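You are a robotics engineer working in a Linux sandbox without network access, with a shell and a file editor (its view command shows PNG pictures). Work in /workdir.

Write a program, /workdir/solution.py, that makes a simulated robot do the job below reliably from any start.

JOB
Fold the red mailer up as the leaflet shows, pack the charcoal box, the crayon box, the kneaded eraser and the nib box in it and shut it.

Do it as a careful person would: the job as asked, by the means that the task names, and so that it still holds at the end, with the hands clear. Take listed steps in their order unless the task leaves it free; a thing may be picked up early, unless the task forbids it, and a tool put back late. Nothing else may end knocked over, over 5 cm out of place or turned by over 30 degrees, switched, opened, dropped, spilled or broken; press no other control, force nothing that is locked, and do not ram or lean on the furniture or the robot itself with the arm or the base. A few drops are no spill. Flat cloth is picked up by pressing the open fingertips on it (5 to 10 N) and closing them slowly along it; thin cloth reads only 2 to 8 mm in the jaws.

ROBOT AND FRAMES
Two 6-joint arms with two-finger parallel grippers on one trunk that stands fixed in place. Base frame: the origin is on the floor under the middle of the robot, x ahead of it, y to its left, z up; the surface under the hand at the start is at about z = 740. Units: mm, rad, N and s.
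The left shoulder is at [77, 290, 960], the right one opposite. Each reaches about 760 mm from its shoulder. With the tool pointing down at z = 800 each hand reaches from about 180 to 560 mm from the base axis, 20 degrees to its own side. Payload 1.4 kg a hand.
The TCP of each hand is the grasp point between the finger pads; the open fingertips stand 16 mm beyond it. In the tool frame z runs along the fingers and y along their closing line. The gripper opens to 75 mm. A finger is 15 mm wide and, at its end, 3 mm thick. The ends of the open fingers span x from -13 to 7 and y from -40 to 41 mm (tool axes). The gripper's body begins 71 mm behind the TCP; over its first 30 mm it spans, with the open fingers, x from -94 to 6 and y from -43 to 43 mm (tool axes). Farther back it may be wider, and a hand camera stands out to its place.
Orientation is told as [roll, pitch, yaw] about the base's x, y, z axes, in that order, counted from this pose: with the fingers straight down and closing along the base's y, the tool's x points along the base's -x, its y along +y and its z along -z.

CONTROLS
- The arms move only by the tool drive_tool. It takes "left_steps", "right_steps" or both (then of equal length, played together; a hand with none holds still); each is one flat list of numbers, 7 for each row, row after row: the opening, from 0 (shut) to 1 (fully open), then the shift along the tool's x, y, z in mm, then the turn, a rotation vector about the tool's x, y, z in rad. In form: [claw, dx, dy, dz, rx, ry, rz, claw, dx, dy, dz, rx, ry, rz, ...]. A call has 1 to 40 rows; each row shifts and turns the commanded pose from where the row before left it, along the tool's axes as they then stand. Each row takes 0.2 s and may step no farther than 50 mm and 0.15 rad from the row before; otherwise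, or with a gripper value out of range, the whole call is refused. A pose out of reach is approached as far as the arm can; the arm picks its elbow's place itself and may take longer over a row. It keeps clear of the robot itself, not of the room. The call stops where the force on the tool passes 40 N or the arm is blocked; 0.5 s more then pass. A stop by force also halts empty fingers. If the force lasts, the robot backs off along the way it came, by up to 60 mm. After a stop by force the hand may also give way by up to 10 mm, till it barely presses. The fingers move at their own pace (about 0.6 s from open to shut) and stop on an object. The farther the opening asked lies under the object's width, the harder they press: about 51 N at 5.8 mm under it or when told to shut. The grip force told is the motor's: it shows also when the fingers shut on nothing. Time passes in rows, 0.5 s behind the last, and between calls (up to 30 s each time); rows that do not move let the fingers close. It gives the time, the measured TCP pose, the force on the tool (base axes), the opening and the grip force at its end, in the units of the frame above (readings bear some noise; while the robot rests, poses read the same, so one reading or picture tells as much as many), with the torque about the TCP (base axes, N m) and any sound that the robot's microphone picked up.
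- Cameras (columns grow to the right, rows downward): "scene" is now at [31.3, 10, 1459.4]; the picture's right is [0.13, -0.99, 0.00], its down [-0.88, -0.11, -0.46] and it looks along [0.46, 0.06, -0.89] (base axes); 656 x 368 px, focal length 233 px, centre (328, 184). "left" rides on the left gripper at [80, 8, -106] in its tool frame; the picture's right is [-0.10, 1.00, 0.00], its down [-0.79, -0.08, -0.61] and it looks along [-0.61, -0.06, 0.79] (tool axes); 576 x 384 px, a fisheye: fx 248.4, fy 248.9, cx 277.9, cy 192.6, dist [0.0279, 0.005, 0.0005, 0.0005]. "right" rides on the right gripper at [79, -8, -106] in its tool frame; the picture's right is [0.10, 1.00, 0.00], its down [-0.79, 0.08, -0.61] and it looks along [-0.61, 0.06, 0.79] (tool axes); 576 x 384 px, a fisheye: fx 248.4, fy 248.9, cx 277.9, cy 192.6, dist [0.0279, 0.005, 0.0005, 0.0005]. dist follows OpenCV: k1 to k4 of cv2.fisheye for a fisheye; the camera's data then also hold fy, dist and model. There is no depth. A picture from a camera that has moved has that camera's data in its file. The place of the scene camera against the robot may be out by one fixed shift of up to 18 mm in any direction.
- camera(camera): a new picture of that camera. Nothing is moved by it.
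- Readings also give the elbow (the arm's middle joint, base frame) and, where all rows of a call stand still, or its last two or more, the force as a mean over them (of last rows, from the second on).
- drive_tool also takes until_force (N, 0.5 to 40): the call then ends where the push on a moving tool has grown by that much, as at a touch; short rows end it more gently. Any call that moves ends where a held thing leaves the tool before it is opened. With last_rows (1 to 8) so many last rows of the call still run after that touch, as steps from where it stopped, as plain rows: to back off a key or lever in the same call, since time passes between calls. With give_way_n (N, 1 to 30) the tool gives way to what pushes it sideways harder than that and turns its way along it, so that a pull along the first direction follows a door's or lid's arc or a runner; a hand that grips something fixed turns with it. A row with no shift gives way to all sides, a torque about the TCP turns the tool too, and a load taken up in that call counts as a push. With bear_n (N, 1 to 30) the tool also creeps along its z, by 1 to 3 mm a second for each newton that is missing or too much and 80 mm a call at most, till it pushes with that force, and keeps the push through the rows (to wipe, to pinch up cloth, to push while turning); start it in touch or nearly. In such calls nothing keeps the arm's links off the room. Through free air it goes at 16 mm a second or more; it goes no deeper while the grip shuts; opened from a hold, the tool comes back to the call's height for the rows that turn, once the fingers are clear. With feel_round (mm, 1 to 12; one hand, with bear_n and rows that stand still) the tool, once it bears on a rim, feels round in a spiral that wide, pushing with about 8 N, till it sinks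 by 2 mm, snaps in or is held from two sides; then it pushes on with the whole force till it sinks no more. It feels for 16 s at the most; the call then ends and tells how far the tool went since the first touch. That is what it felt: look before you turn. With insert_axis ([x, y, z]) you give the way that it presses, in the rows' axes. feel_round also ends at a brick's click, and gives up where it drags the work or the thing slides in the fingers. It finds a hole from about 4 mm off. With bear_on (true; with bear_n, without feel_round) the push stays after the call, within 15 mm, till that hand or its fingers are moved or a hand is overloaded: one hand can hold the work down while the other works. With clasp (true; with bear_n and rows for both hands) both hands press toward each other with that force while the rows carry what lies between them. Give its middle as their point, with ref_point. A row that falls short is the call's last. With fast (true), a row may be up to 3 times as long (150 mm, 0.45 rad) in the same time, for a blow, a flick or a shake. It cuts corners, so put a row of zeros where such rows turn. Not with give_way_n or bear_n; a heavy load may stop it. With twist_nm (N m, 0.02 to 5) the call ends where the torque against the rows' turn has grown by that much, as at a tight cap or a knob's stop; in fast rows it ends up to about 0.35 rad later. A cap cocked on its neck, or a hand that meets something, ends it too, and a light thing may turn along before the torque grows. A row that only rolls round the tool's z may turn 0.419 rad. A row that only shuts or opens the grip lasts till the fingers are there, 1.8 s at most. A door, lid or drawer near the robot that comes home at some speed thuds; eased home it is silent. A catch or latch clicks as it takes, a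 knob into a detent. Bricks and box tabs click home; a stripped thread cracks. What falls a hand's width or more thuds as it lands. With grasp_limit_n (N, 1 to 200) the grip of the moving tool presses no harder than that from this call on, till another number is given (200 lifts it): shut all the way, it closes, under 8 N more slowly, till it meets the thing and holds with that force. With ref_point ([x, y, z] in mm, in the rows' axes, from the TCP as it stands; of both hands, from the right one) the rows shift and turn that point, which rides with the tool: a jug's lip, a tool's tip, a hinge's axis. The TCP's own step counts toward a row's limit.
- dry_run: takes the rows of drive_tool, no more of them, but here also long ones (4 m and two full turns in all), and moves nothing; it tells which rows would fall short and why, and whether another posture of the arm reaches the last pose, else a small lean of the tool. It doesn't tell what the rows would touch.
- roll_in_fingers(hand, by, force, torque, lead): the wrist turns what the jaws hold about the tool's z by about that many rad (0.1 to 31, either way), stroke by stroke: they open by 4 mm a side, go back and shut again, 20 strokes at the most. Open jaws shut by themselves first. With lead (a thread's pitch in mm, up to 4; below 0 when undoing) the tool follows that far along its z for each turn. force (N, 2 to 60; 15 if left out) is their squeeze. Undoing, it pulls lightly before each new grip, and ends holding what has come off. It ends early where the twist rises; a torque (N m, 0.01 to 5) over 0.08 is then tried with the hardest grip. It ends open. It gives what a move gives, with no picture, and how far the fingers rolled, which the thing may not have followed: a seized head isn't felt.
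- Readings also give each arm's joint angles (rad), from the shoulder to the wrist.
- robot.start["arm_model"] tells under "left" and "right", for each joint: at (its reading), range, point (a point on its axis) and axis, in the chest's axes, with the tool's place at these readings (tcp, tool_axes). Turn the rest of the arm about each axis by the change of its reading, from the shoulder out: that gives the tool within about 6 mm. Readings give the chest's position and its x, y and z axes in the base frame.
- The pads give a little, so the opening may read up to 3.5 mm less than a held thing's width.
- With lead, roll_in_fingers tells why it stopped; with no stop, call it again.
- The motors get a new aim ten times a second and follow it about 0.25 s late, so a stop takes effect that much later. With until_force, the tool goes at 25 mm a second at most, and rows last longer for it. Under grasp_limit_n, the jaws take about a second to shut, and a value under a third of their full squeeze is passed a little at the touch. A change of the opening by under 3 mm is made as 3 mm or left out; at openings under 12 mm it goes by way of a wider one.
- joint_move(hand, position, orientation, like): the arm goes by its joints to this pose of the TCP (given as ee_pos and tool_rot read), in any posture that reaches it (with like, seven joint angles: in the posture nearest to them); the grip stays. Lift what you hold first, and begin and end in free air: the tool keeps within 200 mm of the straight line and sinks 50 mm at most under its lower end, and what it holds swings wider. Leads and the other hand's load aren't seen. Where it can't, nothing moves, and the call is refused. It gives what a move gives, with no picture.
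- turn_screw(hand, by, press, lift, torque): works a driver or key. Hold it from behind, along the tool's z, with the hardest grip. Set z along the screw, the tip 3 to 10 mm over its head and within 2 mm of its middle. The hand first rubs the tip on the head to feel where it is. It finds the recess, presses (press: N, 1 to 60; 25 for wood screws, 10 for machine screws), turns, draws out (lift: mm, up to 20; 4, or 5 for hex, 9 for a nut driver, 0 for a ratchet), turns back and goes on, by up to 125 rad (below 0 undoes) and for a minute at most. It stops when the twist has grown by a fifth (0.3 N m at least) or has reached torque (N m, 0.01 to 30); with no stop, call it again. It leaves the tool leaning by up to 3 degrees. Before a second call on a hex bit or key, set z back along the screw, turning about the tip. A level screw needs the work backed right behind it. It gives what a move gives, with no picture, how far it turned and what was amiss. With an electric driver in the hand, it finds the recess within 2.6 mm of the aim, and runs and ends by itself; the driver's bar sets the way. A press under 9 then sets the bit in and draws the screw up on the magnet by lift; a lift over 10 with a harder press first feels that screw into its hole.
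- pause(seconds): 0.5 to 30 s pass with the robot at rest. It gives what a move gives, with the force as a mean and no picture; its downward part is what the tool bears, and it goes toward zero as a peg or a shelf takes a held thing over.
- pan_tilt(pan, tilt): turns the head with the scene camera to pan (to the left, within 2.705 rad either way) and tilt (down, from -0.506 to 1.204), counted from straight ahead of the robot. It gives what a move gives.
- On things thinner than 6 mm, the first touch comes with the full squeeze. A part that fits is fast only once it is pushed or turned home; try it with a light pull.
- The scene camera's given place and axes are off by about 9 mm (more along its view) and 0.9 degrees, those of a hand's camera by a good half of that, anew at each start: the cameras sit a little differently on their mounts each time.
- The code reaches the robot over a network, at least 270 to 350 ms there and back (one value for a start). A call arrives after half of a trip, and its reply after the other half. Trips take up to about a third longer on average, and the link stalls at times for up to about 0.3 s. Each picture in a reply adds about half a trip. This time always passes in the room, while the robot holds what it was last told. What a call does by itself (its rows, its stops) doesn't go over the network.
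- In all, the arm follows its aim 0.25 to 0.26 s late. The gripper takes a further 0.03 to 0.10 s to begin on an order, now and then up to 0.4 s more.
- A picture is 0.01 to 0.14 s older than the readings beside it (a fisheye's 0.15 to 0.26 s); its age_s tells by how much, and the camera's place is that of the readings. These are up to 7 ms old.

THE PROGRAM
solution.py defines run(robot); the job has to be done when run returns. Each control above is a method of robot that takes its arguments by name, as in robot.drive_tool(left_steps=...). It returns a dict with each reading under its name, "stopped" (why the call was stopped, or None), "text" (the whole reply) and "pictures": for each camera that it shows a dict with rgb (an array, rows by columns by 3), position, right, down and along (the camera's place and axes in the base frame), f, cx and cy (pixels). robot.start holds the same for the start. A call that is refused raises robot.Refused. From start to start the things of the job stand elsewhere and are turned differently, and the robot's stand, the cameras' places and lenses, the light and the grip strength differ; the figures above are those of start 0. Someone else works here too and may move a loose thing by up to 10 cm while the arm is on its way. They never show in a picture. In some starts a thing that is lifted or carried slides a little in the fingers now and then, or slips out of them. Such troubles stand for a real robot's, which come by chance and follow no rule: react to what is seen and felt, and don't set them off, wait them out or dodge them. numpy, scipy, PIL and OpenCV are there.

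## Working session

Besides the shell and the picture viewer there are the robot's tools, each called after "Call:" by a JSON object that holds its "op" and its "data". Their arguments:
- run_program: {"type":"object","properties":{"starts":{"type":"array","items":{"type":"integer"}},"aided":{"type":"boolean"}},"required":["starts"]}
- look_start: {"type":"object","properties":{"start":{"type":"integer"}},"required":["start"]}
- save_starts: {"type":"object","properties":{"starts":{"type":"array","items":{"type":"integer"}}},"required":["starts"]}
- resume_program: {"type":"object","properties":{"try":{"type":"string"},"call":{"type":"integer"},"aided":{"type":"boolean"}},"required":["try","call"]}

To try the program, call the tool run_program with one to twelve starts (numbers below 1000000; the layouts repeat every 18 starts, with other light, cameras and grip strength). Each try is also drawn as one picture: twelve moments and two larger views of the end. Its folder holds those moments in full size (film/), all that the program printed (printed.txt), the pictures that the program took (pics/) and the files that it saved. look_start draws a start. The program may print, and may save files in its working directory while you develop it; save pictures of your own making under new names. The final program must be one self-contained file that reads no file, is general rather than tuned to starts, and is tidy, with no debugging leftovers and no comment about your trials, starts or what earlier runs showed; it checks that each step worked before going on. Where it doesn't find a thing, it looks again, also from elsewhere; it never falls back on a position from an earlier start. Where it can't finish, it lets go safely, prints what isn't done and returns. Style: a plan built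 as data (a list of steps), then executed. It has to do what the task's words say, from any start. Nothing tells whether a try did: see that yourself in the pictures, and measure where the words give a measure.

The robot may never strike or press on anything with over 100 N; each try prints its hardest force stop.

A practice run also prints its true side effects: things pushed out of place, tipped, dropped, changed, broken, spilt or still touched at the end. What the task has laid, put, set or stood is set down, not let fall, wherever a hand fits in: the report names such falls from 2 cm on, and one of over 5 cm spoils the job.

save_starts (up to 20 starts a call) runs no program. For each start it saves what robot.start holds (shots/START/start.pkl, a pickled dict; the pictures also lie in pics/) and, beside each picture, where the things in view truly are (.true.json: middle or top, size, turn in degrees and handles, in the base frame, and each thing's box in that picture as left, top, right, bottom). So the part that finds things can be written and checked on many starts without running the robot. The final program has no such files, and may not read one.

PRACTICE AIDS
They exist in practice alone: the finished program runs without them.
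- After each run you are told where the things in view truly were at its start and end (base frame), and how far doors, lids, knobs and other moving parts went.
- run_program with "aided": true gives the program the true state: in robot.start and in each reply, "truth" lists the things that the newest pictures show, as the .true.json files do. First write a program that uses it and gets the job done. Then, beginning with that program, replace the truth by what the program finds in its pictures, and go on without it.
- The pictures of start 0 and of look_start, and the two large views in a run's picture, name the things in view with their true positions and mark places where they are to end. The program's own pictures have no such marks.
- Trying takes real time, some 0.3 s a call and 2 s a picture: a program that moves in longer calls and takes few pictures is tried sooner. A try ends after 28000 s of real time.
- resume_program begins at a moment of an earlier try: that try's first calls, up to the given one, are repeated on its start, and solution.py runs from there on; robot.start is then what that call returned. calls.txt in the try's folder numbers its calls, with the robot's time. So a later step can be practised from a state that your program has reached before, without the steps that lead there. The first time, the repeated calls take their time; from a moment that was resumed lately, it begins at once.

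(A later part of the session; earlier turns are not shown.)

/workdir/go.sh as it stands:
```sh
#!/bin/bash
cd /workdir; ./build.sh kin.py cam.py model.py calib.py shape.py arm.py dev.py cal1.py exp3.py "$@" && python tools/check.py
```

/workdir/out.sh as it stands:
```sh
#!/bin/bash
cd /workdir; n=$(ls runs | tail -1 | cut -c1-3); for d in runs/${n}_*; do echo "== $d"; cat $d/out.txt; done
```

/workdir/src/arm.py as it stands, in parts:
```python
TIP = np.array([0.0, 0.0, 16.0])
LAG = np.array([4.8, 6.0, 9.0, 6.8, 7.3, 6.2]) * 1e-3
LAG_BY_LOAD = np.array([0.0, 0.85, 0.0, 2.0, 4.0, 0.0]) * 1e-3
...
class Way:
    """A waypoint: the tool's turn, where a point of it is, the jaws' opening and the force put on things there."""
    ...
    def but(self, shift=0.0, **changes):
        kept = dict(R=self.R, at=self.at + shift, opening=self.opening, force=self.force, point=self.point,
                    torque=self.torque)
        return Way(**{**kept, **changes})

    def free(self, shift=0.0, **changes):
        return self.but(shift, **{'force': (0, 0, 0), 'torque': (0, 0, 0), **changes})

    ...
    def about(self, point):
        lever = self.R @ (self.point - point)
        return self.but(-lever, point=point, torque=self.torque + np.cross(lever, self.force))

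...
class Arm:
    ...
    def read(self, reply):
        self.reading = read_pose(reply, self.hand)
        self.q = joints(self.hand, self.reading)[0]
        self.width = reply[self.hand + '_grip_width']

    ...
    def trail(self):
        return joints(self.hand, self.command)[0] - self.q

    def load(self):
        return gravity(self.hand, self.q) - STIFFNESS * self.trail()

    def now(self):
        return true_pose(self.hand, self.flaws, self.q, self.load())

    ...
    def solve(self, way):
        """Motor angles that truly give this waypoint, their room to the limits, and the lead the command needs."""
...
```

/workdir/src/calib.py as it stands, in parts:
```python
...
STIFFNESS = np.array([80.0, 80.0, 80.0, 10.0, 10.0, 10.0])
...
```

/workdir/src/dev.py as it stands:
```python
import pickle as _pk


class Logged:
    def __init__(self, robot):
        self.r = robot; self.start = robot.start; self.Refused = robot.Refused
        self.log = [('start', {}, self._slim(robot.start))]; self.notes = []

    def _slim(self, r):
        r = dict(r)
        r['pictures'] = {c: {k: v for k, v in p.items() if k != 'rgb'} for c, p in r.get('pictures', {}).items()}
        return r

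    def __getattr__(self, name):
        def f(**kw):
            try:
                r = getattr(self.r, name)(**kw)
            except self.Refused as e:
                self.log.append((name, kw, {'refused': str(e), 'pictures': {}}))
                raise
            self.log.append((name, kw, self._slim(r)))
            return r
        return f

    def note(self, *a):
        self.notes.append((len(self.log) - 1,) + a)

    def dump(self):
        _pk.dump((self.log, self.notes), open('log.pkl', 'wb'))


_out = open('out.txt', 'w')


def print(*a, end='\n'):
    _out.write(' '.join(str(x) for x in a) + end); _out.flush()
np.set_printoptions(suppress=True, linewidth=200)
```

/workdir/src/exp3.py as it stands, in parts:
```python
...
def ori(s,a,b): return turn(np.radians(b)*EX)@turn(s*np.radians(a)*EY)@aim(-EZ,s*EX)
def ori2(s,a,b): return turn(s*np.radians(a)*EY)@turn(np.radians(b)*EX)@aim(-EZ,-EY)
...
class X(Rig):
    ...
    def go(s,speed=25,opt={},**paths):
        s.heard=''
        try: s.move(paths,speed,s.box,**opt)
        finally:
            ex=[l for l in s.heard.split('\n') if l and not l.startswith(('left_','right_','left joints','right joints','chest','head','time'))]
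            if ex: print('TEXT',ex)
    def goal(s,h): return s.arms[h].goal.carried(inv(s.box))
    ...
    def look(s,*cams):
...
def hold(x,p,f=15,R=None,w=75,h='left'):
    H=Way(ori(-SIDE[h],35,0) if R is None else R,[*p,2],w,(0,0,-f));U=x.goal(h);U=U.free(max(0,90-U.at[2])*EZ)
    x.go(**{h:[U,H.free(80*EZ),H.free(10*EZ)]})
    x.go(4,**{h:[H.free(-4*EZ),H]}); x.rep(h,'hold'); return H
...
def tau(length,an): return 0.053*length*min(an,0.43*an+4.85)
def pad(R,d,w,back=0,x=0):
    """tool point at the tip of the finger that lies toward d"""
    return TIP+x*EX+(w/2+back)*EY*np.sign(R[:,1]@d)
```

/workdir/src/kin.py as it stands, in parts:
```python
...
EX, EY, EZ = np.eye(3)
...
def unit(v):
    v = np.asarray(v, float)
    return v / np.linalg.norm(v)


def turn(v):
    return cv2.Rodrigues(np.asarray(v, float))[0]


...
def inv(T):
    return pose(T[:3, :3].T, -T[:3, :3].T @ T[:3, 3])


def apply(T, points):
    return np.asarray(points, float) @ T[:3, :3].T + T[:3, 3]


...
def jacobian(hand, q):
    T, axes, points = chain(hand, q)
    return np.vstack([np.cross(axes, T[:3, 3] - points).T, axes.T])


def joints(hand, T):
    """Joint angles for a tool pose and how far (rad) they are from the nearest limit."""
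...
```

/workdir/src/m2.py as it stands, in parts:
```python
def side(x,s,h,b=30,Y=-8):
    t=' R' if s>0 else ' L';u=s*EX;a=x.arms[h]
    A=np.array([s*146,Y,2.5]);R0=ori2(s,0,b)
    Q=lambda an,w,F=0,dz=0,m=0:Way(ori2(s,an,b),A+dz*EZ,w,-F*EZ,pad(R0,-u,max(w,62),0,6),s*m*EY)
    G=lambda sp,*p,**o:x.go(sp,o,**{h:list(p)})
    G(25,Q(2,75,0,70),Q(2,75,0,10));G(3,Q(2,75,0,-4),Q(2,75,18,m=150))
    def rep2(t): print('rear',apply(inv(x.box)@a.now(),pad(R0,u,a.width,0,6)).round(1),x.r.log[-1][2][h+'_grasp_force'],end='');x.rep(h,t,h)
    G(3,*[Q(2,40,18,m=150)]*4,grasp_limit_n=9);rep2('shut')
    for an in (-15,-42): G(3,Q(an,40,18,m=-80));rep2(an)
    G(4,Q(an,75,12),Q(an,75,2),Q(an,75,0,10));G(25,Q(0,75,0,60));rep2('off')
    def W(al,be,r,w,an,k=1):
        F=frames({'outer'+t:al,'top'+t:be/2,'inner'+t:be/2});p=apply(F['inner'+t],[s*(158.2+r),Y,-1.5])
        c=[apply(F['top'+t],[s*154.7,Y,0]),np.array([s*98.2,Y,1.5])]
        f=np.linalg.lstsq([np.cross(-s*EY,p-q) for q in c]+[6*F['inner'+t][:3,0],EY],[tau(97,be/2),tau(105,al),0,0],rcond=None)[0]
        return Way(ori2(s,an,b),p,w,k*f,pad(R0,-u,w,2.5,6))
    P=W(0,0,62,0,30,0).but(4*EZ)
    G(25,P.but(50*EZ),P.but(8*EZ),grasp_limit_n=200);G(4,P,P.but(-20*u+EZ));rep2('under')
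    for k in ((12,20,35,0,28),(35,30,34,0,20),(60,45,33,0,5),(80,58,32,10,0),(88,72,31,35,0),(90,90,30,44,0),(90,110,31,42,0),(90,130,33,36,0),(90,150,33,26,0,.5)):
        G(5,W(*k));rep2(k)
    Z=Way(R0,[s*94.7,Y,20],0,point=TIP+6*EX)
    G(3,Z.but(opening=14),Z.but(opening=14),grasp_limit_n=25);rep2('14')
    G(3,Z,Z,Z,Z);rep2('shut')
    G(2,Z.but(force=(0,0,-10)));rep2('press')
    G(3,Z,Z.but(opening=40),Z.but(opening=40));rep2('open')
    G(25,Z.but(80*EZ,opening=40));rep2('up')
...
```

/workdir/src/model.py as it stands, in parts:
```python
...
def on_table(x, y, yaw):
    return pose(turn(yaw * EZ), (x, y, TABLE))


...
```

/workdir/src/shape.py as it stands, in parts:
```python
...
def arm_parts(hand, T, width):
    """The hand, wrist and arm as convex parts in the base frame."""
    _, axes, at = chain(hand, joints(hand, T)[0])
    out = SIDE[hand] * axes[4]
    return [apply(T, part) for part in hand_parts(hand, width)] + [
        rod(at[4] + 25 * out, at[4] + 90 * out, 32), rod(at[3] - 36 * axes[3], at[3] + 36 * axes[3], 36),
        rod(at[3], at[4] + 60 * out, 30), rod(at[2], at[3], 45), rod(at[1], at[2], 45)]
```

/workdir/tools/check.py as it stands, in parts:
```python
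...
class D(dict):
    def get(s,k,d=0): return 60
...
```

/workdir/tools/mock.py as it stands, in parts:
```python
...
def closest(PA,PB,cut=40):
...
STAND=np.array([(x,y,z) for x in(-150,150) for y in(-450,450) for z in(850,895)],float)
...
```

```bash
cd /workdir; ./out.sh
```

```text
== runs/023_start1
  3 hold l [-58.5   2.5   4.3] goal [-60.  -0.   2.] F [ -0.2  -0.3 -18.5] w 0.0
rear [213.1  -8.1   4.2] 8.5  6 shut r [149.6  -7.6   6.1] goal [146.   -8.    2.5] F [ -1.9   1.7 -22.5] w 65.1  | box [ 1. -0. -0.] 0 {}
rear [191.8  -7.6  17.2] 0.2  8 -15 r [139.8  -8.4   3.6] goal [146.   -8.    2.5] F [  0.8   0.7 -18.7] w 45.5  | box [ 1. -0. -0.] 0 {}
rear [176.3 -10.5  30.4] 0.0 10 -42 r [138.2 -11.5  -2.2] goal [146.   -8.    2.5] F [  1.2   0.  -17.1] w 38.1  | box [ 1. -0. -0.] 0 {}
rear [220.8  -8.5  61.9] 0.1 13 off r [145.7  -8.4  61.5] goal [146.   -8.   62.5] F [ 0.2 -0.7  2. ] w 75.1  | box [ 1. -0. -0.] 0 {}
rear [212.7 -10.5   1.9] 37.2 16 under r [210.5 -10.5   3.1] goal [200.2  -8.    5. ] F [-4.3  2.4 -3.9] w 0.0  | box [ 1. -0. -0.] 0 {}
rear [184.7  -7.3  32.2] 37.2 18 (12, 20, 35, 0, 28) r [182.5  -7.3  33.4] goal [187.   -8.   32.4] F [ 0.2 -1.3  3. ] w 0.0  | box [ 1. -0. -0.] 0 {}
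rear [155.9  -8.3  69.6] 37.1 20 (35, 30, 34, 0, 20) r [153.6  -8.3  70.5] goal [161.8  -8.   67.4] F [ 0.4 -0.5  1. ] w 0.0  | box [ 1. -0. -0.] 0 {}
rear [108.6  -6.6  88.1] 36.6 22 (60, 45, 33, 0, 5) r [106.1  -6.6  88.4] goal [118.5  -8.   86.6] F [ 0.2 -0.7  1.1] w 0.0  | box [ 1. -0. -0.] 0 {}
rear [79.4 -8.7 81.9] 0.1 24 (80, 58, 32, 10, 0) r [67.  -9.  82.6] goal [82.3 -8.  82.8] F [ 0.1 -0.4  0.7] w 10.0  | box [ 1. -0. -0.] 0 {}
rear [ 93.8 -12.8  67.2] 0.0 26 (88, 72, 31, 35, 0) r [ 56.3 -13.6  68.6] goal [67.5 -8.  72.3] F [-0.1  0.1 -0.2] w 35.1  | box [ 1. -0. -0.] 0 {}
rear [102.4 -18.5  50.4] 0.1 28 (90, 90, 30, 44, 0) r [ 56.  -19.3  51.3] goal [63.3 -8.  60.9] F [ 0.3 -0.2  0.8] w 44.0  | box [ 1. -0. -0.] 0 {}
rear [107.5 -24.1  34.8] 0.0 30 (90, 110, 31, 42, 0) r [ 63.4 -24.7  34.6] goal [62.8 -8.  49.3] F [ 0.3 -0.3  1. ] w 41.1  | box [ 1. -0. -0.] 0 {}
rear [110.7 -30.8  18.2] 0.0 32 (90, 130, 33, 36, 0) r [ 72.3 -31.2  17.2] goal [65.6 -8.  37.4] F [ 0.3 -0.4  1.5] w 35.9  | box [ 1. -0. -0.] 0 {}
rear [112.1 -25.3  13.5] 0.0 34 (90, 150, 33, 26, 0, 0.5) r [ 83.6 -25.6  12.6] goal [73.6 -8.  28.5] F [ 0.1 -0.1  0.7] w 25.9  | box [ 1. -0. -0.] 0 {}
rear [103.4 -11.7  15.1] 0.1 36 14 r [ 96.3 -11.7  15.1] goal [94.7 -8.  20. ] F [ 0.1 -0.   1.3] w 14.1  | box [ 1. -0. -0.] 0 {}
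rear [ 95.6 -10.9  15.4] 30.6 38 shut r [ 95.6 -10.9  15.4] goal [94.7 -8.  20. ] F [ 0.2 -0.2  1.6] w 0.0  | box [ 1. -0. -0.] 0 {}
rear [104.2 -24.4   4. ] 29.9 40 press r [104.2 -24.4   4. ] goal [94.7 -8.  20. ] F [ 0.1 -0.8 -3.9] w 0.0  | box [ 1. -0. -0.] 0 {}
rear [120.7 -16.7   9.5] 0.1 42 open r [100.7 -16.7   9. ] goal [94.7 -8.  20. ] F [-0.2 -0.6  4.2] w 40.0  | box [ 1. -0. -0.] 0 {}
rear [115.7  -7.9  98.6] 0.1 44 up r [95.7 -7.9 98.6] goal [ 94.7  -8.  100. ] F [ 0.2 -0.9  2.2] w 40.0  | box [ 1. -0. -0.] 0 {}
  | box [ 1. -0. -0.] 0 {}
```

```bash
cd /workdir; cat >> src/exp3.py <<'E'
def wrench(x,h,about):
    a=x.arms[h];J=jacobian(h,a.q);J[:3]/=1e3;fr=LAG+LAG_BY_LOAD*np.abs(a.load())
    w=np.linalg.solve(J.T,STIFFNESS*(a.trail()-.8*a.heading*fr));B=x.box[:3,:3].T
    return (B@w[:3]).round(1),(B@(1e3*w[3:]+np.cross(a.now()[:3,3]-apply(x.true,about),w[:3]))).round()
E
cat > src/m1.py <<'E'
def lift1(x,h,edge,u,Rf,w,top,f,tq):
    """edge point on the table, u outward, Rf(an): hand turned inward by an"""
    a=x.arms[h];ax=np.cross(u,EZ);R0=Rf(0);G=lambda sp,*p,**o:x.go(sp,o,**{h:list(p)})
    rear,anchor=pad(R0,u,w,0,6),pad(R0,-u,w,0,6)
    def rep2(t): print('rear',apply(inv(x.box)@a.now(),[pad(R0,u,a.width,0,6),pad(R0,-u,a.width,0,6)]).round(1).ravel(),x.r.log[-1][2][h+'_grasp_force'],end='');x.rep(h,t,h)
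    P=Way(Rf(-8),edge+7*u,w,point=rear)
    G(25,P.but(70*EZ),P.but(10*EZ));G(3,P.but(-3*EZ,force=-EZ));rep2('land')
    P=P.but(-11*u-2*EZ,force=-EZ-2*u);G(2,P);rep2('slid')
    p=apply(inv(x.box)@a.now(),rear)
    P=Way(Rf(-3),p,w,-3*EZ,rear);A=P.about(anchor).at
    G(2,P,Way(Rf(-2),A,w,-18*EZ,anchor,-3*w*ax));rep2('press')
    Q=lambda an,w,F=0,dz=0,m=0:Way(Rf(an),A+dz*EZ,w,-F*EZ,anchor,m*ax)
    G(3,*[Q(-2,w-20,18,m=-3*w)]*3,grasp_limit_n=f);rep2('shut')
    G(3,Q(12,w-20,20,m=tq*.6),Q(top,w-20,20,m=tq));rep2(top)
    G(4,Q(top,w+8,15),Q(top,w+8,2),Q(top,w+8,0,10));G(25,Q(0,w+8,0,60),grasp_limit_n=200);rep2('off')
def front(x,X0=40,h='right'):
    u=-EY;hinge=np.array([X0,-51.6,1.5]);L=52.1;G=lambda sp,*p,**o:x.go(sp,o,**{h:list(p)})
    v=lambda an:u*np.cos(np.radians(an))+EZ*np.sin(np.radians(an))
    a=x.arms[h];R=lambda an:ori(1,30,90-an)
    def rep(t): print(*wrench(x,h,hinge),end='');x.rep(h,t,h)
    lift1(x,h,np.array([X0-15,-103.7,0]),u,lambda an:ori(1,30,-an),60,36,12,200)
    if x.ang.get('front',0)<8: return
    x.box=x.true
    e=hinge+L*v(x.ang['front'] if x.ang['front']<50 else 14);d=(e[2]-4.5)/v(42)[2]
    P=lambda p,w:Way(R(42),p,w,point=pad(R(42),u,w,0,6))
    t=e-d*v(42)
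    G(25,P(t+20*u+50*EZ,22),P(t+20*u+8*EZ,22));G(4,P(t+20*u,22),P(t-2*u,22));rep('under')
    G(4,P(t-2*u+EZ,9),*[P(t+3*EZ,0)]*3);rep('shut');x.box=x.true
    W=lambda an,d,w=0,F=0,m=0:Way(R(an),hinge+(L-d)*v(an),w,-F*EZ,TIP+6*EX,-m*EX-np.cross((L-d)*v(an),-F*EZ))
    for an in (42,65,90): G(4,W(an,d,0,2,tau(190,an)));rep(an)
    G(4,W(70,d,0,2,200),W(48,d),W(48,d,20),W(48,d,20));rep('open');x.box=x.true
    G(4,W(44,24,20),*[W(44,24)]*4);rep('shut')
    for an in (65,90,120,135,148): G(4,W(an-10,24,0,2,tau(190,an)-50),W(an,24,0,2,tau(190,an)));rep(an)
    for an in (135,115,95,80): G(4,W(an,24,0,2,10*(an-80)));rep(an)
    G(4,*[W(80,24,30)]*3);rep('open')
    G(4,*[W(76,24)]*4)
    for an in (60,45): G(4,W(an,24,0,2,10*(an-76)));rep(an)
    G(4,W(65,24),*[W(65,24,30)]*3);rep('open')
    G(20,W(65,-40,30))
def main(x):
    x.go(right=[Way(ori2(1,0,0),[220,-60,100],0)],left=[Way(ori2(-1,0,0),[-220,-60,150],0)])
    front(x)
    x.look('scene')
E
./go.sh m1.py
```

```text
10 ['right'] arms 99 upper upper stand 0 cyl low 27 f+2 room 0.25
11 ['right'] arms 99 upper upper stand 0 cyl low 19 f+2 room 0.25
12 ['right'] arms 99 upper upper stand 0 cyl low 15 body room 0.28
13 ['right'] arms 99 upper upper stand 0 cyl low 19 body room 0.28
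14 ['right'] arms 99 upper upper stand 0 cyl low 40 body room 0.32
16 ['right'] arms 99 upper upper stand 3 cyl low 41 f+2 room 0.33
17 ['right'] arms 99 upper upper stand 0 cyl low 31 body room 0.32
18 ['right'] arms 99 upper upper stand 1 cyl low 36 body room 0.35Traceback (most recent call last):
  File "/workdir/tools/check.py", line 30, in <module>
    g['main'](x);print('ok',m.n)
    ~~~~~~~~~^^^
  File "/workdir/solution.py", line 637, in main
    front(x)
    ~~~~~^^^
  File "/workdir/solution.py", line 628, in front
    for an in (65,90,120,135,148): G(4,W(an-10,24,0,2,tau(190,an)-50),W(an,24,0,2,tau(190,an)));rep(an)
                                   ~^^^^^^^^^^^^^^^^^^^^^^^^^^^^^^^^^^^^^^^^^^^^^^^^^^^^^^^^^^^
  File "/workdir/solution.py", line 612, in <lambda>
    u=-EY;hinge=np.array([X0,-51.6,1.5]);L=52.1;G=lambda sp,*p,**o:x.go(sp,o,**{h:list(p)})
                                                                   ~~~~^^^^^^^^^^^^^^^^^^^^
  File "/workdir/solution.py", line 562, in go
    try: s.move(paths,speed,s.box,**opt)
         ~~~~~~^^^^^^^^^^^^^^^^^^^^^^^^^
  File "/workdir/solution.py", line 499, in move
    steps = {hand + '_steps': [float(x) for row in rows[i:i + 40] for x in self.arms[hand].row(row[hand])]
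                                                                           ~~~~~~~~~~~~~~~~~~~^^^^^^^^^^^
  File "/workdir/tools/check.py", line 7, in row
    r=orig(a,w);rows[a.hand].append((w.pose,w.opening,min(a.solve(w)[1],g['joints'](a.hand,a.command)[1]),a.command));return r
  File "/workdir/solution.py", line 471, in row
    raise Trouble('the %s hand cannot reach %s' % (self.hand, way.at.round()))
Trouble: the right hand cannot reach [353. -34. 761.]
```

```bash
cd /workdir; cat > /tmp/r.py <<'E'
import sys;sys.path.insert(0,'/workdir/tools')
from view import *
g={};use(g,'kin','cam','model','calib','shape','arm');globals().update(g)
def aim(z,x):
    z=unit(z); y=unit(np.cross(z,x)); return np.column_stack([np.cross(y,z),y,z])
def ori(s,a,b): return turn(np.radians(b)*EX)@turn(s*np.radians(a)*EY)@aim(-EZ,s*EX)
def test(X,Y,yaw,a,an,X0=40,r=30):
    B=on_table(X,Y,np.radians(yaw-90));t=np.radians(an)
    T=B@Way(ori(1,a,90-an),[X0,-51.6-r*np.cos(t),1.5+r*np.sin(t)] if an>45 else [X0,-110,3],0,point=TIP+6*EX).pose
    P=arm_parts('right',T,3 if an>45 else 22)
    return '%5.2f/%2.0f/%2.0f'%(joints('right',T)[1],closest(P[:-1],[STAND],99)[0],min(p[:,2].min()-740 for i,p in enumerate(P) if i not in(0,5,1,6)))
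for X in (335,375,420,475):
  for Y,yaw in ((0,0),(-60,0),(0,25),(0,-25),(-60,45),(-75,90)):
    print(X,Y,yaw,' | '.join('a%d '%a+' '.join(test(X,Y,yaw,a,an) for an in (42,90,150)) for a in ((30,42) if yaw<90 else (-20,0))))
E
python /tmp/r.py
```

```text
335 0 0 a30  0.25/ 0/10  0.76/90/65 -0.18/99/ 9 | a42 -0.16/ 0/ 5  0.60/90/58  0.09/99/ 4
335 -60 0 a30  0.02/ 0/10  0.62/90/65 -0.15/99/ 9 | a42 -0.78/ 0/ 5  0.50/90/58  0.01/99/ 4
335 0 25 a30 -0.29/ 0/10  0.72/95/65 -0.67/99/ 9 | a42 -0.37/ 0/ 5  0.61/99/58 -0.67/99/ 4
335 0 -25 a30  0.63/ 0/10  0.72/48/65  0.42/99/ 9 | a42  0.57/ 0/ 5  0.49/51/58  0.35/99/ 4
335 -60 45 a30 -0.41/29/10  0.09/99/65 -0.76/99/ 9 | a42 -0.88/51/ 5 -0.09/99/58 -0.78/99/ 4
335 -75 90 a-20 -0.73/42/-7 -0.42/87/54  0.09/77/-4 | a0 -0.98/99/14 -0.51/99/72 -0.28/89/15
375 0 0 a30  0.27/ 0/10  0.91/99/65 -0.50/99/ 9 | a42 -0.13/ 0/ 5  0.76/99/58 -0.20/99/ 4
375 -60 0 a30 -0.02/ 0/10  0.78/99/65 -0.51/99/ 9 | a42 -0.60/ 0/ 5  0.67/99/58 -0.23/99/ 4
375 0 25 a30 -0.01/ 0/10  0.64/99/65 -0.69/99/ 9 | a42  0.02/ 0/ 5  0.53/99/58 -0.70/99/ 4
375 0 -25 a30  0.68/ 0/10  0.84/88/65  0.36/99/ 9 | a42  0.57/ 0/ 5  0.61/87/58  0.34/99/ 4
375 -60 45 a30 -0.42/66/10  0.03/99/65 -0.77/99/ 9 | a42 -0.86/88/ 5 -0.13/99/58 -0.80/99/ 4
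375 -75 90 a-20 -0.73/78/-7 -0.51/99/54  0.01/99/-4 | a0 -0.99/99/14 -0.57/99/72 -0.48/73/15
420 0 0 a30  0.34/ 0/10  0.85/99/65 -0.54/99/ 9 | a42 -0.02/ 0/ 5  0.91/99/58 -0.47/99/ 4
420 -60 0 a30  0.07/ 0/10  0.97/99/65 -0.60/99/ 9 | a42 -0.32/ 0/ 5  0.85/99/58 -0.57/99/ 4
420 0 25 a30  0.22/ 0/10  0.57/99/65 -0.71/99/ 9 | a42  0.27/13/ 5  0.46/99/58 -0.72/99/ 4
420 0 -25 a30  0.75/ 0/10  0.95/99/65  0.13/99/ 9 | a42  0.58/ 0/ 5  0.77/99/58  0.34/99/ 4
420 -60 45 a30 -0.43/99/10 -0.01/99/65 -0.78/99/ 9 | a42 -0.84/99/ 5 -0.17/99/58 -0.82/99/ 4
420 -75 90 a-20 -0.73/99/-7 -0.58/99/54 -0.09/99/-4 | a0 -1.00/99/14 -0.63/99/72 -0.57/80/15
475 0 0 a30  0.43/ 0/10  0.61/99/65 -0.60/99/ 9 | a42  0.15/ 0/ 5  0.74/99/58 -0.51/99/ 4
475 -60 0 a30  0.23/ 0/10  0.72/99/65 -0.63/99/ 9 | a42 -0.00/ 0/ 5  0.81/99/58 -0.60/99/ 4
475 0 25 a30  0.41/44/10  0.36/99/65 -0.88/99/ 9 | a42  0.38/71/ 5  0.34/99/58 -0.83/99/ 4
475 0 -25 a30  0.84/ 2/10  0.73/99/65 -0.16/99/ 9 | a42  0.56/ 0/ 5  0.96/99/58  0.13/99/ 4
475 -60 45 a30 -0.43/99/10 -0.06/99/65 -0.88/99/ 9 | a42 -0.82/99/ 5 -0.20/99/58 -0.90/99/ 4
475 -75 90 a-20 -0.73/99/-7 -0.65/99/54 -0.21/99/-4 | a0 -1.02/99/14 -0.69/99/72 -0.54/97/15
```

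```bash
cd /workdir; sed -n '/^def lift1/,/^def front/p' src/m1.py | head -n -1 >> src/exp3.py; python - <<'E'
s=open('/workdir/src/m2.py').read()
a=s.index("    A=np.array");b=s.index("    def W(al")
s=s[:a]+'''    R0=ori2(s,0,b);G=lambda sp,*p,**o:x.go(sp,o,**{h:list(p)})
    def rep2(t): x.rep(h,t,h)
    lift1(x,h,np.array([s*207.9,-6,0]),u,lambda an:ori2(s,-an,0),70,42,9,100)
    x.box=x.true;H=hold(x,(-60,0),18,ori2(-1,40,0),0)
'''+s[b:]
s=s.replace("return Way(ori2(s,an,b),p","return Way(ori2(s,an,np.interp(al,[20,70],[0,b])),p")
s=s[:s.index('def main')]+'''def take(x,h,name,hinge,u,L,R,an0=42):
    v=lambda an:u*np.cos(np.radians(an))+EZ*np.sin(np.radians(an));G=lambda sp,*p,**o:x.go(sp,o,**{h:list(p)})
    e=hinge+L*v(14);d=(e[2]-4.5)/v(an0)[2]
    P=lambda p,w:Way(R(an0),p,w,point=pad(R(an0),u,w,0,6))
    t=e-d*v(an0)
    G(25,P(t+20*u+50*EZ,22),P(t+20*u+8*EZ,22));G(4,P(t+20*u,22),P(t-3*u,22));x.rep(h,'under',h)
    G(4,P(t-3*u+EZ,9),*[P(t+3*EZ,0)]*3);x.rep(h,'shut',h);x.box=x.true
    return d
def ear(x,h='left'):
    u=-EX;hinge=np.array([-94.8,-78,1.5]);L=46.7;G=lambda sp,*p,**o:x.go(sp,o,**{h:list(p)})
    v=lambda an:u*np.cos(np.radians(an))+EZ*np.sin(np.radians(an));ax=np.cross(u,EZ)
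    a=x.arms[h];R=lambda an:ori2(-1,90-an,0)
    def rep(t): print(*wrench(x,h,hinge),end='');x.rep(h,t,h)
    lift1(x,h,hinge+L*u-1.5*EZ,u,lambda an:R(90+an),57,42,9,50);x.box=x.true
    d=take(x,h,'',hinge,u,L,R)
    W=lambda an,d,w=0,F=0,m=0:Way(R(an),hinge+(L-d)*v(an),w,-F*EZ,TIP+6*EX,m*ax-np.cross((L-d)*v(an),-F*EZ))
    G(4,W(42,d),W(65,d),W(90,d));rep(90)
    G(4,W(70,d),W(48,d),W(48,d,20),W(48,d,20));rep('open');x.box=x.true
    G(4,W(44,16,20),*[W(44,16)]*4);rep('shut')
    G(4,*[W(an,16,0,2,tau(47,an)) for an in (65,90,110,130,145)]);rep(145)
    P=lambda an,b,w,F:Way(R(b),hinge+(L-14)*v(an)-1.5*v(an+90),w,F*v(an+90),pad(R(90),u,w,0,6))
    G(4,P(145,145,3,3),P(146,130,30,3),P(148,120,45,3),P(150,100,45,3));rep('roll')
    G(3,P(165,100,45,5));rep(165)
    G(3,P(178,100,45,15));rep(178)
    G(5,P(150,100,45,0),P(110,100,45,0),P(80,85,45,0));rep('free')
    G(5,W(88,16,30),*[W(88,16)]*3)
    for an in (60,38):
        G(5,W(an,16));rep(an);G(5,W(an+20,16),*[W(an+20,16,40)]*3);rep('open');G(5,*[W(an+20,16)]*3)
    G(5,*[W(60,16,40)]*3);G(20,W(60,-50,40))
def main(x):
    x.go(right=[Way(ori2(1,0,0),[220,0,100],75)],left=[Way(ori2(1,0,0),[-220,0,100],75)])
    side(x,1,'right')
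    H=x.goal('left');x.go(left=[H.free(),H.free([-50,0,80])],right=[Way(ori2(1,0,0),[220,0,120],75)])
    x.look('scene');x.box=x.true
    ear(x)
'''
open('/workdir/src/m2.py','w').write(s)
E
./go.sh m2.py
```

```text
Traceback (most recent call last):
  File "/workdir/tools/check.py", line 30, in <module>
    g['main'](x);print('ok',m.n)
    ~~~~~~~~~^^^
  File "/workdir/solution.py", line 666, in main
    ear(x)
    ~~~^^^
  File "/workdir/solution.py", line 651, in ear
    G(4,*[W(an,16,0,2,tau(47,an)) for an in (65,90,110,130,145)]);rep(145)
    ~^^^^^^^^^^^^^^^^^^^^^^^^^^^^^^^^^^^^^^^^^^^^^^^^^^^^^^^^^^^^
  File "/workdir/solution.py", line 641, in <lambda>
    u=-EX;hinge=np.array([-94.8,-78,1.5]);L=46.7;G=lambda sp,*p,**o:x.go(sp,o,**{h:list(p)})
                                                                    ~~~~^^^^^^^^^^^^^^^^^^^^
  File "/workdir/solution.py", line 562, in go
    try: s.move(paths,speed,s.box,**opt)
         ~~~~~~^^^^^^^^^^^^^^^^^^^^^^^^^
  File "/workdir/solution.py", line 499, in move
    steps = {hand + '_steps': [float(x) for row in rows[i:i + 40] for x in self.arms[hand].row(row[hand])]
                                                                           ~~~~~~~~~~~~~~~~~~~^^^^^^^^^^^
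  File "/workdir/tools/check.py", line 7, in row
    r=orig(a,w);rows[a.hand].append((w.pose,w.opening,min(a.solve(w)[1],g['joints'](a.hand,a.command)[1]),a.command));return r
  File "/workdir/solution.py", line 471, in row
    raise Trouble('the %s hand cannot reach %s' % (self.hand, way.at.round()))
Trouble: the left hand cannot reach [299.  77. 764.]
```

```bash
cd /workdir; cat > tools/pre.py <<'E'
import sys;sys.path.insert(0,'/workdir/tools')
from view import *
g={};use(g,'kin','cam','model','calib','shape','arm');globals().update(g)
def aim(z,x):
    z=unit(z); y=unit(np.cross(z,x)); return np.column_stack([np.cross(y,z),y,z])
def ori(s,a,b): return turn(np.radians(b)*EX)@turn(s*np.radians(a)*EY)@aim(-EZ,s*EX)
def ori2(s,a,b): return turn(s*np.radians(a)*EY)@turn(np.radians(b)*EX)@aim(-EZ,-EY)
E
cat > /tmp/r.py <<'E'
import sys;sys.path.insert(0,'/workdir/tools')
from pre import *
B=on_table(377,3,np.radians(-87))
for b in (-20,0,15,30):
  for an in (125,135,145):
    q,r=joints('left',B@Way(ori2(-1,90-an,b),[-70,-78,22],0,point=TIP+6*EX).pose);print(b,an,q.round(2),round(r,2))
E
python /tmp/r.py
```

```text
-20 125 [0.73 1.33 0.8  1.7  1.71 0.95] -0.17
-20 135 [0.76 1.65 0.24 2.08 1.78 1.05] -0.55
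-20 145 [0.79 1.7  0.24 2.18 1.83 1.16] -0.65
0 125 [0.85 1.07 1.2  1.38 1.93 1.  ] 0.15
0 135 [0.89 1.27 0.9  1.65 2.   1.09] -0.12
0 145 [0.91 1.66 0.24 2.11 2.06 1.19] -0.58
15 125 [0.95 0.93 1.44 1.17 2.11 1.03] 0.36
15 135 [0.98 1.12 1.19 1.43 2.18 1.11] 0.1
15 145 [1.01 1.34 0.87 1.73 2.23 1.21] -0.2
30 125 [1.05 0.82 1.66 0.96 2.3  1.05] 0.57
30 135 [1.08 1.   1.43 1.22 2.36 1.13] 0.31
30 145 [1.1  1.2  1.17 1.5  2.41 1.21] 0.03
```

```bash
cd /workdir; cat > /tmp/r.py <<'E'
import sys;sys.path.insert(0,'/workdir/tools')
from pre import *
def test(X,Y,yaw,s,a,an,r=30):
    B=on_table(X,Y,np.radians(yaw-90));t=np.radians(an)
    T=B@Way(ori(s,a,90-an),[0,-r*np.cos(t),1.5+r*np.sin(t)] if an>65 else [0,-55,3],0,point=TIP+6*EX).pose
    room=joints('right',T)[1]
    if room<.12: return False
    P=arm_parts('right',T,3 if an>65 else 22)
    return closest(P[:-1],[STAND],16)[0]>=15 and min(p[:,2].min()-740 for i,p in enumerate(P) if i not in(0,5,1,6))>7
yaws=range(-180,180,15)
print(' '*14+''.join('%-6d'%y for y in yaws[::3]))
for an in (45,60,148):
 for X in (280,340,400,460,520):
  for Y in (-200,-100,0,100):
    print('%3d %d %5d'%(an,X,Y),' '.join(str(min(9,sum(test(X,Y,yaw,s,a,an) for s in(1,-1) for a in(-20,0,20,35)))).replace('0','.') for yaw in yaws))
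E
python /tmp/r.py
```

```text
              -180  -135  -90   -45   0     45    90    135   
 45 280  -200 1 . . . 3 4 2 . . . . . . . . . . 1 3 3 3 3 4 3
 45 280  -100 1 . . . . . 1 . . . . . . . . . . . 2 3 3 3 3 2
 45 280     0 1 . . . . . . . . . . . . . . . . . 2 3 3 3 2 2
 45 280   100 . . . . . . . . . . . . . . . . 1 . 2 3 3 3 2 1
 45 340  -200 . . . . 1 2 3 3 2 . . . . . . . 2 2 3 3 3 2 2 .
 45 340  -100 . . . . . . 1 2 2 . . . . . . . 1 2 3 3 3 3 2 1
 45 340     0 . . . . . . . . 1 . . . . . . 1 1 2 3 3 3 2 2 1
 45 340   100 . . . . . . . . . . . . . . . 1 3 3 3 3 3 2 1 .
 45 400  -200 . . . . . 2 2 3 3 2 1 1 . 1 1 2 2 3 3 3 2 2 1 .
 45 400  -100 . . . . . . 1 2 2 2 2 1 . . 2 2 2 3 3 3 2 2 1 .
 45 400     0 . . . . . . . . 1 2 2 1 1 . 4 4 4 3 3 3 2 2 1 .
 45 400   100 . . . . . . . . . 1 1 1 1 . 3 6 5 3 3 3 2 1 . .
 45 460  -200 . . . . . 1 2 2 3 3 3 3 4 6 4 3 3 3 3 2 2 . . .
 45 460  -100 . . . . . . . 1 2 3 3 3 3 5 6 4 3 3 3 2 2 1 . .
 45 460     0 . . . . . . . . 1 2 2 3 3 4 5 5 4 3 3 2 2 1 . .
 45 460   100 . . . . . . . . . 1 2 2 3 3 4 6 4 3 3 2 2 1 . .
 45 520  -200 . . . . . . 1 2 2 3 3 3 5 6 4 3 3 3 2 2 1 . . .
 45 520  -100 . . . . . . . 1 2 2 3 3 3 5 5 4 3 3 2 2 1 . . .
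 45 520     0 . . . . . . . . 1 2 2 3 3 4 6 5 3 3 2 2 1 . . .
 45 520   100 . . . . . . . . . . 1 2 3 3 5 6 4 3 2 2 1 . . .
 60 280  -200 7 8 8 8 6 5 3 1 1 . . . . . . . 1 1 2 4 4 4 5 6
 60 280  -100 5 5 5 4 5 5 2 . 1 . . . . . . . 1 1 2 4 4 4 3 3
 60 280     0 2 2 . . . . 1 . . . . . . . . . 1 1 3 4 4 3 3 2
 60 280   100 1 . . . . . . . . . . . . . . . 2 1 3 4 3 3 2 2
 60 340  -200 5 4 5 5 5 3 3 4 4 3 3 2 1 1 1 2 3 3 4 4 4 3 4 5
 60 340  -100 4 2 . . 2 4 2 3 3 3 3 2 1 4 4 5 4 4 4 4 4 3 3 2
 60 340     0 1 . . . . . . 1 2 2 2 2 1 2 3 6 5 4 4 4 3 3 2 2
 60 340   100 . . . . . . . . 1 . 1 . . 2 3 6 7 5 4 3 3 2 2 1
 60 400  -200 . . . 2 3 2 3 3 4 4 4 4 6 7 6 5 4 4 4 3 3 2 2 2
 60 400  -100 . . . . . 1 2 2 3 3 4 4 5 6 8 6 5 4 4 3 3 2 2 1
 60 400     0 . . . . . . . 1 2 2 3 3 4 5 7 8 6 4 4 3 3 2 1 1
 60 400   100 . . . . . . . . . 1 2 2 3 3 6 8 7 5 3 3 2 2 1 .
 60 460  -200 . . . . 1 2 2 3 3 4 4 5 6 8 6 4 4 4 3 3 2 1 . .
 60 460  -100 . . . . . . 1 2 2 3 3 4 5 7 8 6 4 4 3 3 2 2 1 .
 60 460     0 . . . . . . . 1 1 2 2 3 4 6 7 7 5 4 3 2 2 1 . .
 60 460   100 . . . . . . . . . 1 2 2 3 3 6 8 6 3 3 2 2 1 . .
 60 520  -200 . . . . . 1 2 2 3 3 4 5 7 8 6 4 3 3 2 2 1 . . .
 60 520  -100 . . . . . . . 1 2 2 3 4 5 7 7 6 4 3 2 2 1 1 . .
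 60 520     0 . . . . . . . . 1 2 2 3 3 6 8 7 5 3 2 2 1 . . .
 60 520   100 . . . . . . . . . . 1 2 2 4 7 8 5 3 2 1 1 . . .
148 280  -200 . . . . . . 2 3 3 4 2 . . . . . . 2 2 . . . . .
148 280  -100 . . . . . . 2 3 3 3 2 1 . . . . . . . . . . . .
148 280     0 . . . . . . 1 2 3 3 2 1 . . . . . . . . . . . .
148 280   100 . . . . . . 2 3 3 2 2 1 . . . . . . . . . . . .
148 340  -200 . . . 1 1 2 3 3 2 2 1 . . . . . . 1 2 3 2 1 . .
148 340  -100 . . . . 1 2 2 3 3 2 1 . . . . . . . 1 2 1 1 . .
148 340     0 . . . . 2 2 2 3 3 2 2 . . . . . . . . . . . . .
148 340   100 . . . 1 3 2 3 3 3 2 1 . . . . . . . . . . . . .
148 400  -200 . . 1 1 2 3 3 3 2 1 . . . . . . . 1 2 3 3 2 1 .
148 400  -100 . . 1 1 2 2 3 3 2 2 1 . . . . . . . 1 2 2 2 1 1
148 400     0 . . 2 3 3 3 3 3 2 2 1 . . . . . . . . . 1 2 2 1
148 400   100 1 . 2 4 5 4 3 3 2 1 . . . . . . . . . . . 1 1 .
148 460  -200 2 5 1 2 2 3 3 2 1 . . . . . . . . . 1 2 3 3 2 2
148 460  -100 3 5 6 3 2 3 3 2 2 1 . . . . . . . . . 1 2 3 3 3
148 460     0 3 4 6 6 4 3 3 2 2 1 . . . . . . . . . . 1 2 2 3
148 460   100 3 3 5 6 5 3 3 2 2 1 . . . . . . . . . . . 1 2 2
148 520  -200 5 6 4 3 3 3 2 2 1 . . . . . . . . . 1 2 2 3 3 4
148 520  -100 4 6 6 4 3 3 2 2 1 . . . . . . . . . . 1 2 2 3 3
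148 520     0 3 4 6 5 4 3 3 2 1 . . . . . . . . . . . 1 2 2 3
148 520   100 3 4 6 6 5 3 2 2 1 . . . . . . . . . . . . . 1 2
```

```bash
cd /workdir; sed -i 's/\[-94.8,-78,1.5\]/[-94.8,66,1.5]/; s/R=lambda an:ori2(-1,90-an,0)/R=lambda an:ori2(-1,90-an,30)/; s/u,lambda an:R(90+an),57/u,lambda an:ori2(-1,-an,0),57/; s/145/142/g' src/m2.py; ./go.sh m2.py
```

```text
Traceback (most recent call last):
  File "/workdir/tools/check.py", line 30, in <module>
    g['main'](x);print('ok',m.n)
    ~~~~~~~~~^^^
  File "/workdir/solution.py", line 666, in main
    ear(x)
    ~~~^^^
  File "/workdir/solution.py", line 645, in ear
    lift1(x,h,hinge+L*u-1.5*EZ,u,lambda an:ori2(-1,-an,0),57,42,9,50);x.box=x.true
    ~~~~~^^^^^^^^^^^^^^^^^^^^^^^^^^^^^^^^^^^^^^^^^^^^^^^^^^^^^^^^^^^^
  File "/workdir/solution.py", line 609, in lift1
    G(3,Q(12,w-20,20,m=tq*.6),Q(top,w-20,20,m=tq));rep2(top)
    ~^^^^^^^^^^^^^^^^^^^^^^^^^^^^^^^^^^^^^^^^^^^^^
  File "/workdir/solution.py", line 598, in <lambda>
    a=x.arms[h];ax=np.cross(u,EZ);R0=Rf(0);G=lambda sp,*p,**o:x.go(sp,o,**{h:list(p)})
                                                              ~~~~^^^^^^^^^^^^^^^^^^^^
  File "/workdir/solution.py", line 562, in go
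    try: s.move(paths,speed,s.box,**opt)
         ~~~~~~^^^^^^^^^^^^^^^^^^^^^^^^^
  File "/workdir/solution.py", line 499, in move
    steps = {hand + '_steps': [float(x) for row in rows[i:i + 40] for x in self.arms[hand].row(row[hand])]
                                                                           ~~~~~~~~~~~~~~~~~~~^^^^^^^^^^^
  File "/workdir/tools/check.py", line 7, in row
    r=orig(a,w);rows[a.hand].append((w.pose,w.opening,min(a.solve(w)[1],g['joints'](a.hand,a.command)[1]),a.command));return r
  File "/workdir/solution.py", line 471, in row
    raise Trouble('the %s hand cannot reach %s' % (self.hand, way.at.round()))
Trouble: the left hand cannot reach [442.  93. 741.]
```

```bash
cd /workdir; sed -i 's/lambda an:ori2(-1,-an,0),57,42/lambda an:ori2(-1,-an,25),57,38/; s/ori2(-1,90-an,30)/ori2(-1,90-an,40)/' src/m2.py; sed -i "s/^g\['main'\](x);print('ok',m.n)/try: g['main'](x);print('ok',m.n)\nexcept g['Trouble'] as e: print('call',m.n+1,e,{h:a.aim.round(2) for h,a in x.arms.items()})/" tools/check.py; ./go.sh m2.py
```

```text
ok 56
```

Call:
{"op": "run_program", "data": {"starts": [1], "aided": true}}

```text
start 1: the program ran to its end; ended at 174 s after 98 calls; force stops 0; side effects: none; picture: runs/024_start1/film.png
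truly, at the start (base frame, mm): red mailer middle [377.0, 3.0, 741.0], turned -87.0 degrees; charcoal box middle [542.0, 316.0, 748.0], turned -117.0 degrees; red mailer inside top [381.0, 3.0, 743.0], turned -87.0 degrees; crayon box middle [357.0, -305.0, 748.0], turned -44.0 degrees; kneaded eraser middle [378.0, 283.0, 748.0], turned 107.0 degrees; nib box middle [585.0, -254.0, 748.0], turned 97.0 degrees; red mailer right front ear middle [306.0, -118.0, 741.0], turned to -0.0 degrees (shut 90.0, open 0.0); red mailer left front ear middle [295.0, 117.0, 741.0], turned to -0.0 degrees (shut 90.0, open 0.0); red mailer left wall top middle [370.0, 158.0, 741.0], turned to -0.0 degrees (shut 90.0, open 0.0); red mailer left inner wall middle [368.0, 187.0, 741.0], turned to 0.0 degrees (shut 90.0, open 0.0); red mailer left outer wall middle [371.0, 128.0, 741.0], turned to -0.0 degrees (shut 90.0, open 0.0); red mailer right outer wall middle [383.0, -122.0, 741.0], turned to -0.0 degrees (shut 90.0, open 0.0); red mailer right wall top middle [384.0, -152.0, 741.0], turned to -0.0 degrees (shut 90.0, open 0.0); red mailer right inner wall middle [386.0, -180.0, 741.0], turned to 0.0 degrees (shut 90.0, open 0.0); red mailer front wall middle [299.0, -1.0, 741.0], turned to 0.0 degrees (shut 90.0, open 0.0); red mailer left back ear middle [448.0, 124.0, 741.0], turned to 0.0 degrees (shut 90.0, open 0.0)
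truly, at the end (base frame, mm): red mailer middle [385.0, -2.0, 742.0], turned -92.0 degrees; charcoal box middle [542.0, 316.0, 748.0], turned -117.0 degrees; red mailer inside top [389.0, -2.0, 743.0], turned -92.0 degrees; crayon box middle [357.0, -305.0, 748.0], turned -44.0 degrees; kneaded eraser middle [378.0, 283.0, 748.0], turned 107.0 degrees; nib box middle [585.0, -254.0, 748.0], turned 97.0 degrees; red mailer left back ear middle [466.0, 99.0, 762.0], turned to 67.0 degrees (shut 90.0, open 0.0); red mailer left wall top middle [391.0, 153.0, 742.0], turned to -0.0 degrees (shut 90.0, open 0.0); red mailer left inner wall middle [392.0, 182.0, 742.0], turned to -0.0 degrees (shut 90.0, open 0.0); red mailer left outer wall middle [390.0, 123.0, 742.0], turned to 0.1 degrees (shut 90.0, open 0.0); red mailer right wall top middle [380.0, -123.0, 793.0], turned to 1.4 degrees (shut 90.0, open 0.0); red mailer right inner wall middle [381.0, -102.0, 809.0], turned to 83.8 degrees (shut 90.0, open 0.0); red mailer right outer wall middle [380.0, -111.0, 766.0], turned to 65.8 degrees (shut 90.0, open 0.0); red mailer left lid wing middle [544.0, 98.0, 742.0], turned to 0.1 degrees (shut 90.0, open 0.0); red mailer left front ear middle [313.0, 119.0, 742.0], turned to 0.0 degrees (shut 90.0, open 0.0); red mailer right back ear middle [456.0, -122.0, 742.0], turned to 0.1 degrees (shut 90.0, open 0.0)
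truly, parts that move: red mailer right front ear turns from 90 (shut) to 0 (open) degrees: -0 at the start, -0 to -0 on the way, 0 at the end; red mailer left front ear turns from 90 (shut) to 0 (open) degrees: -0 at the start, -0 to -0 on the way, 0 at the end; red mailer left wall top turns from 90 (shut) to 0 (open) degrees: -0 at the start, -0 to -0 on the way, -0 at the end; red mailer left inner wall turns from 90 (shut) to 0 (open) degrees: 0 at the start, 0 to 0 on the way, -0 at the end; red mailer left outer wall turns from 90 (shut) to 0 (open) degrees: -0 at the start, -0 to 0.2 on the way, 0.1 at the end; red mailer right outer wall turns from 90 (shut) to 0 (open) degrees: -0 at the start, -0 to 122.9 on the way, 65.8 at the end; red mailer right wall top turns from 90 (shut) to 0 (open) degrees: -0 at the start, -7 to 13.8 on the way, 1.4 at the end; red mailer right inner wall turns from 90 (shut) to 0 (open) degrees: 0 at the start, 0 to 143.2 on the way, 83.8 at the end
```

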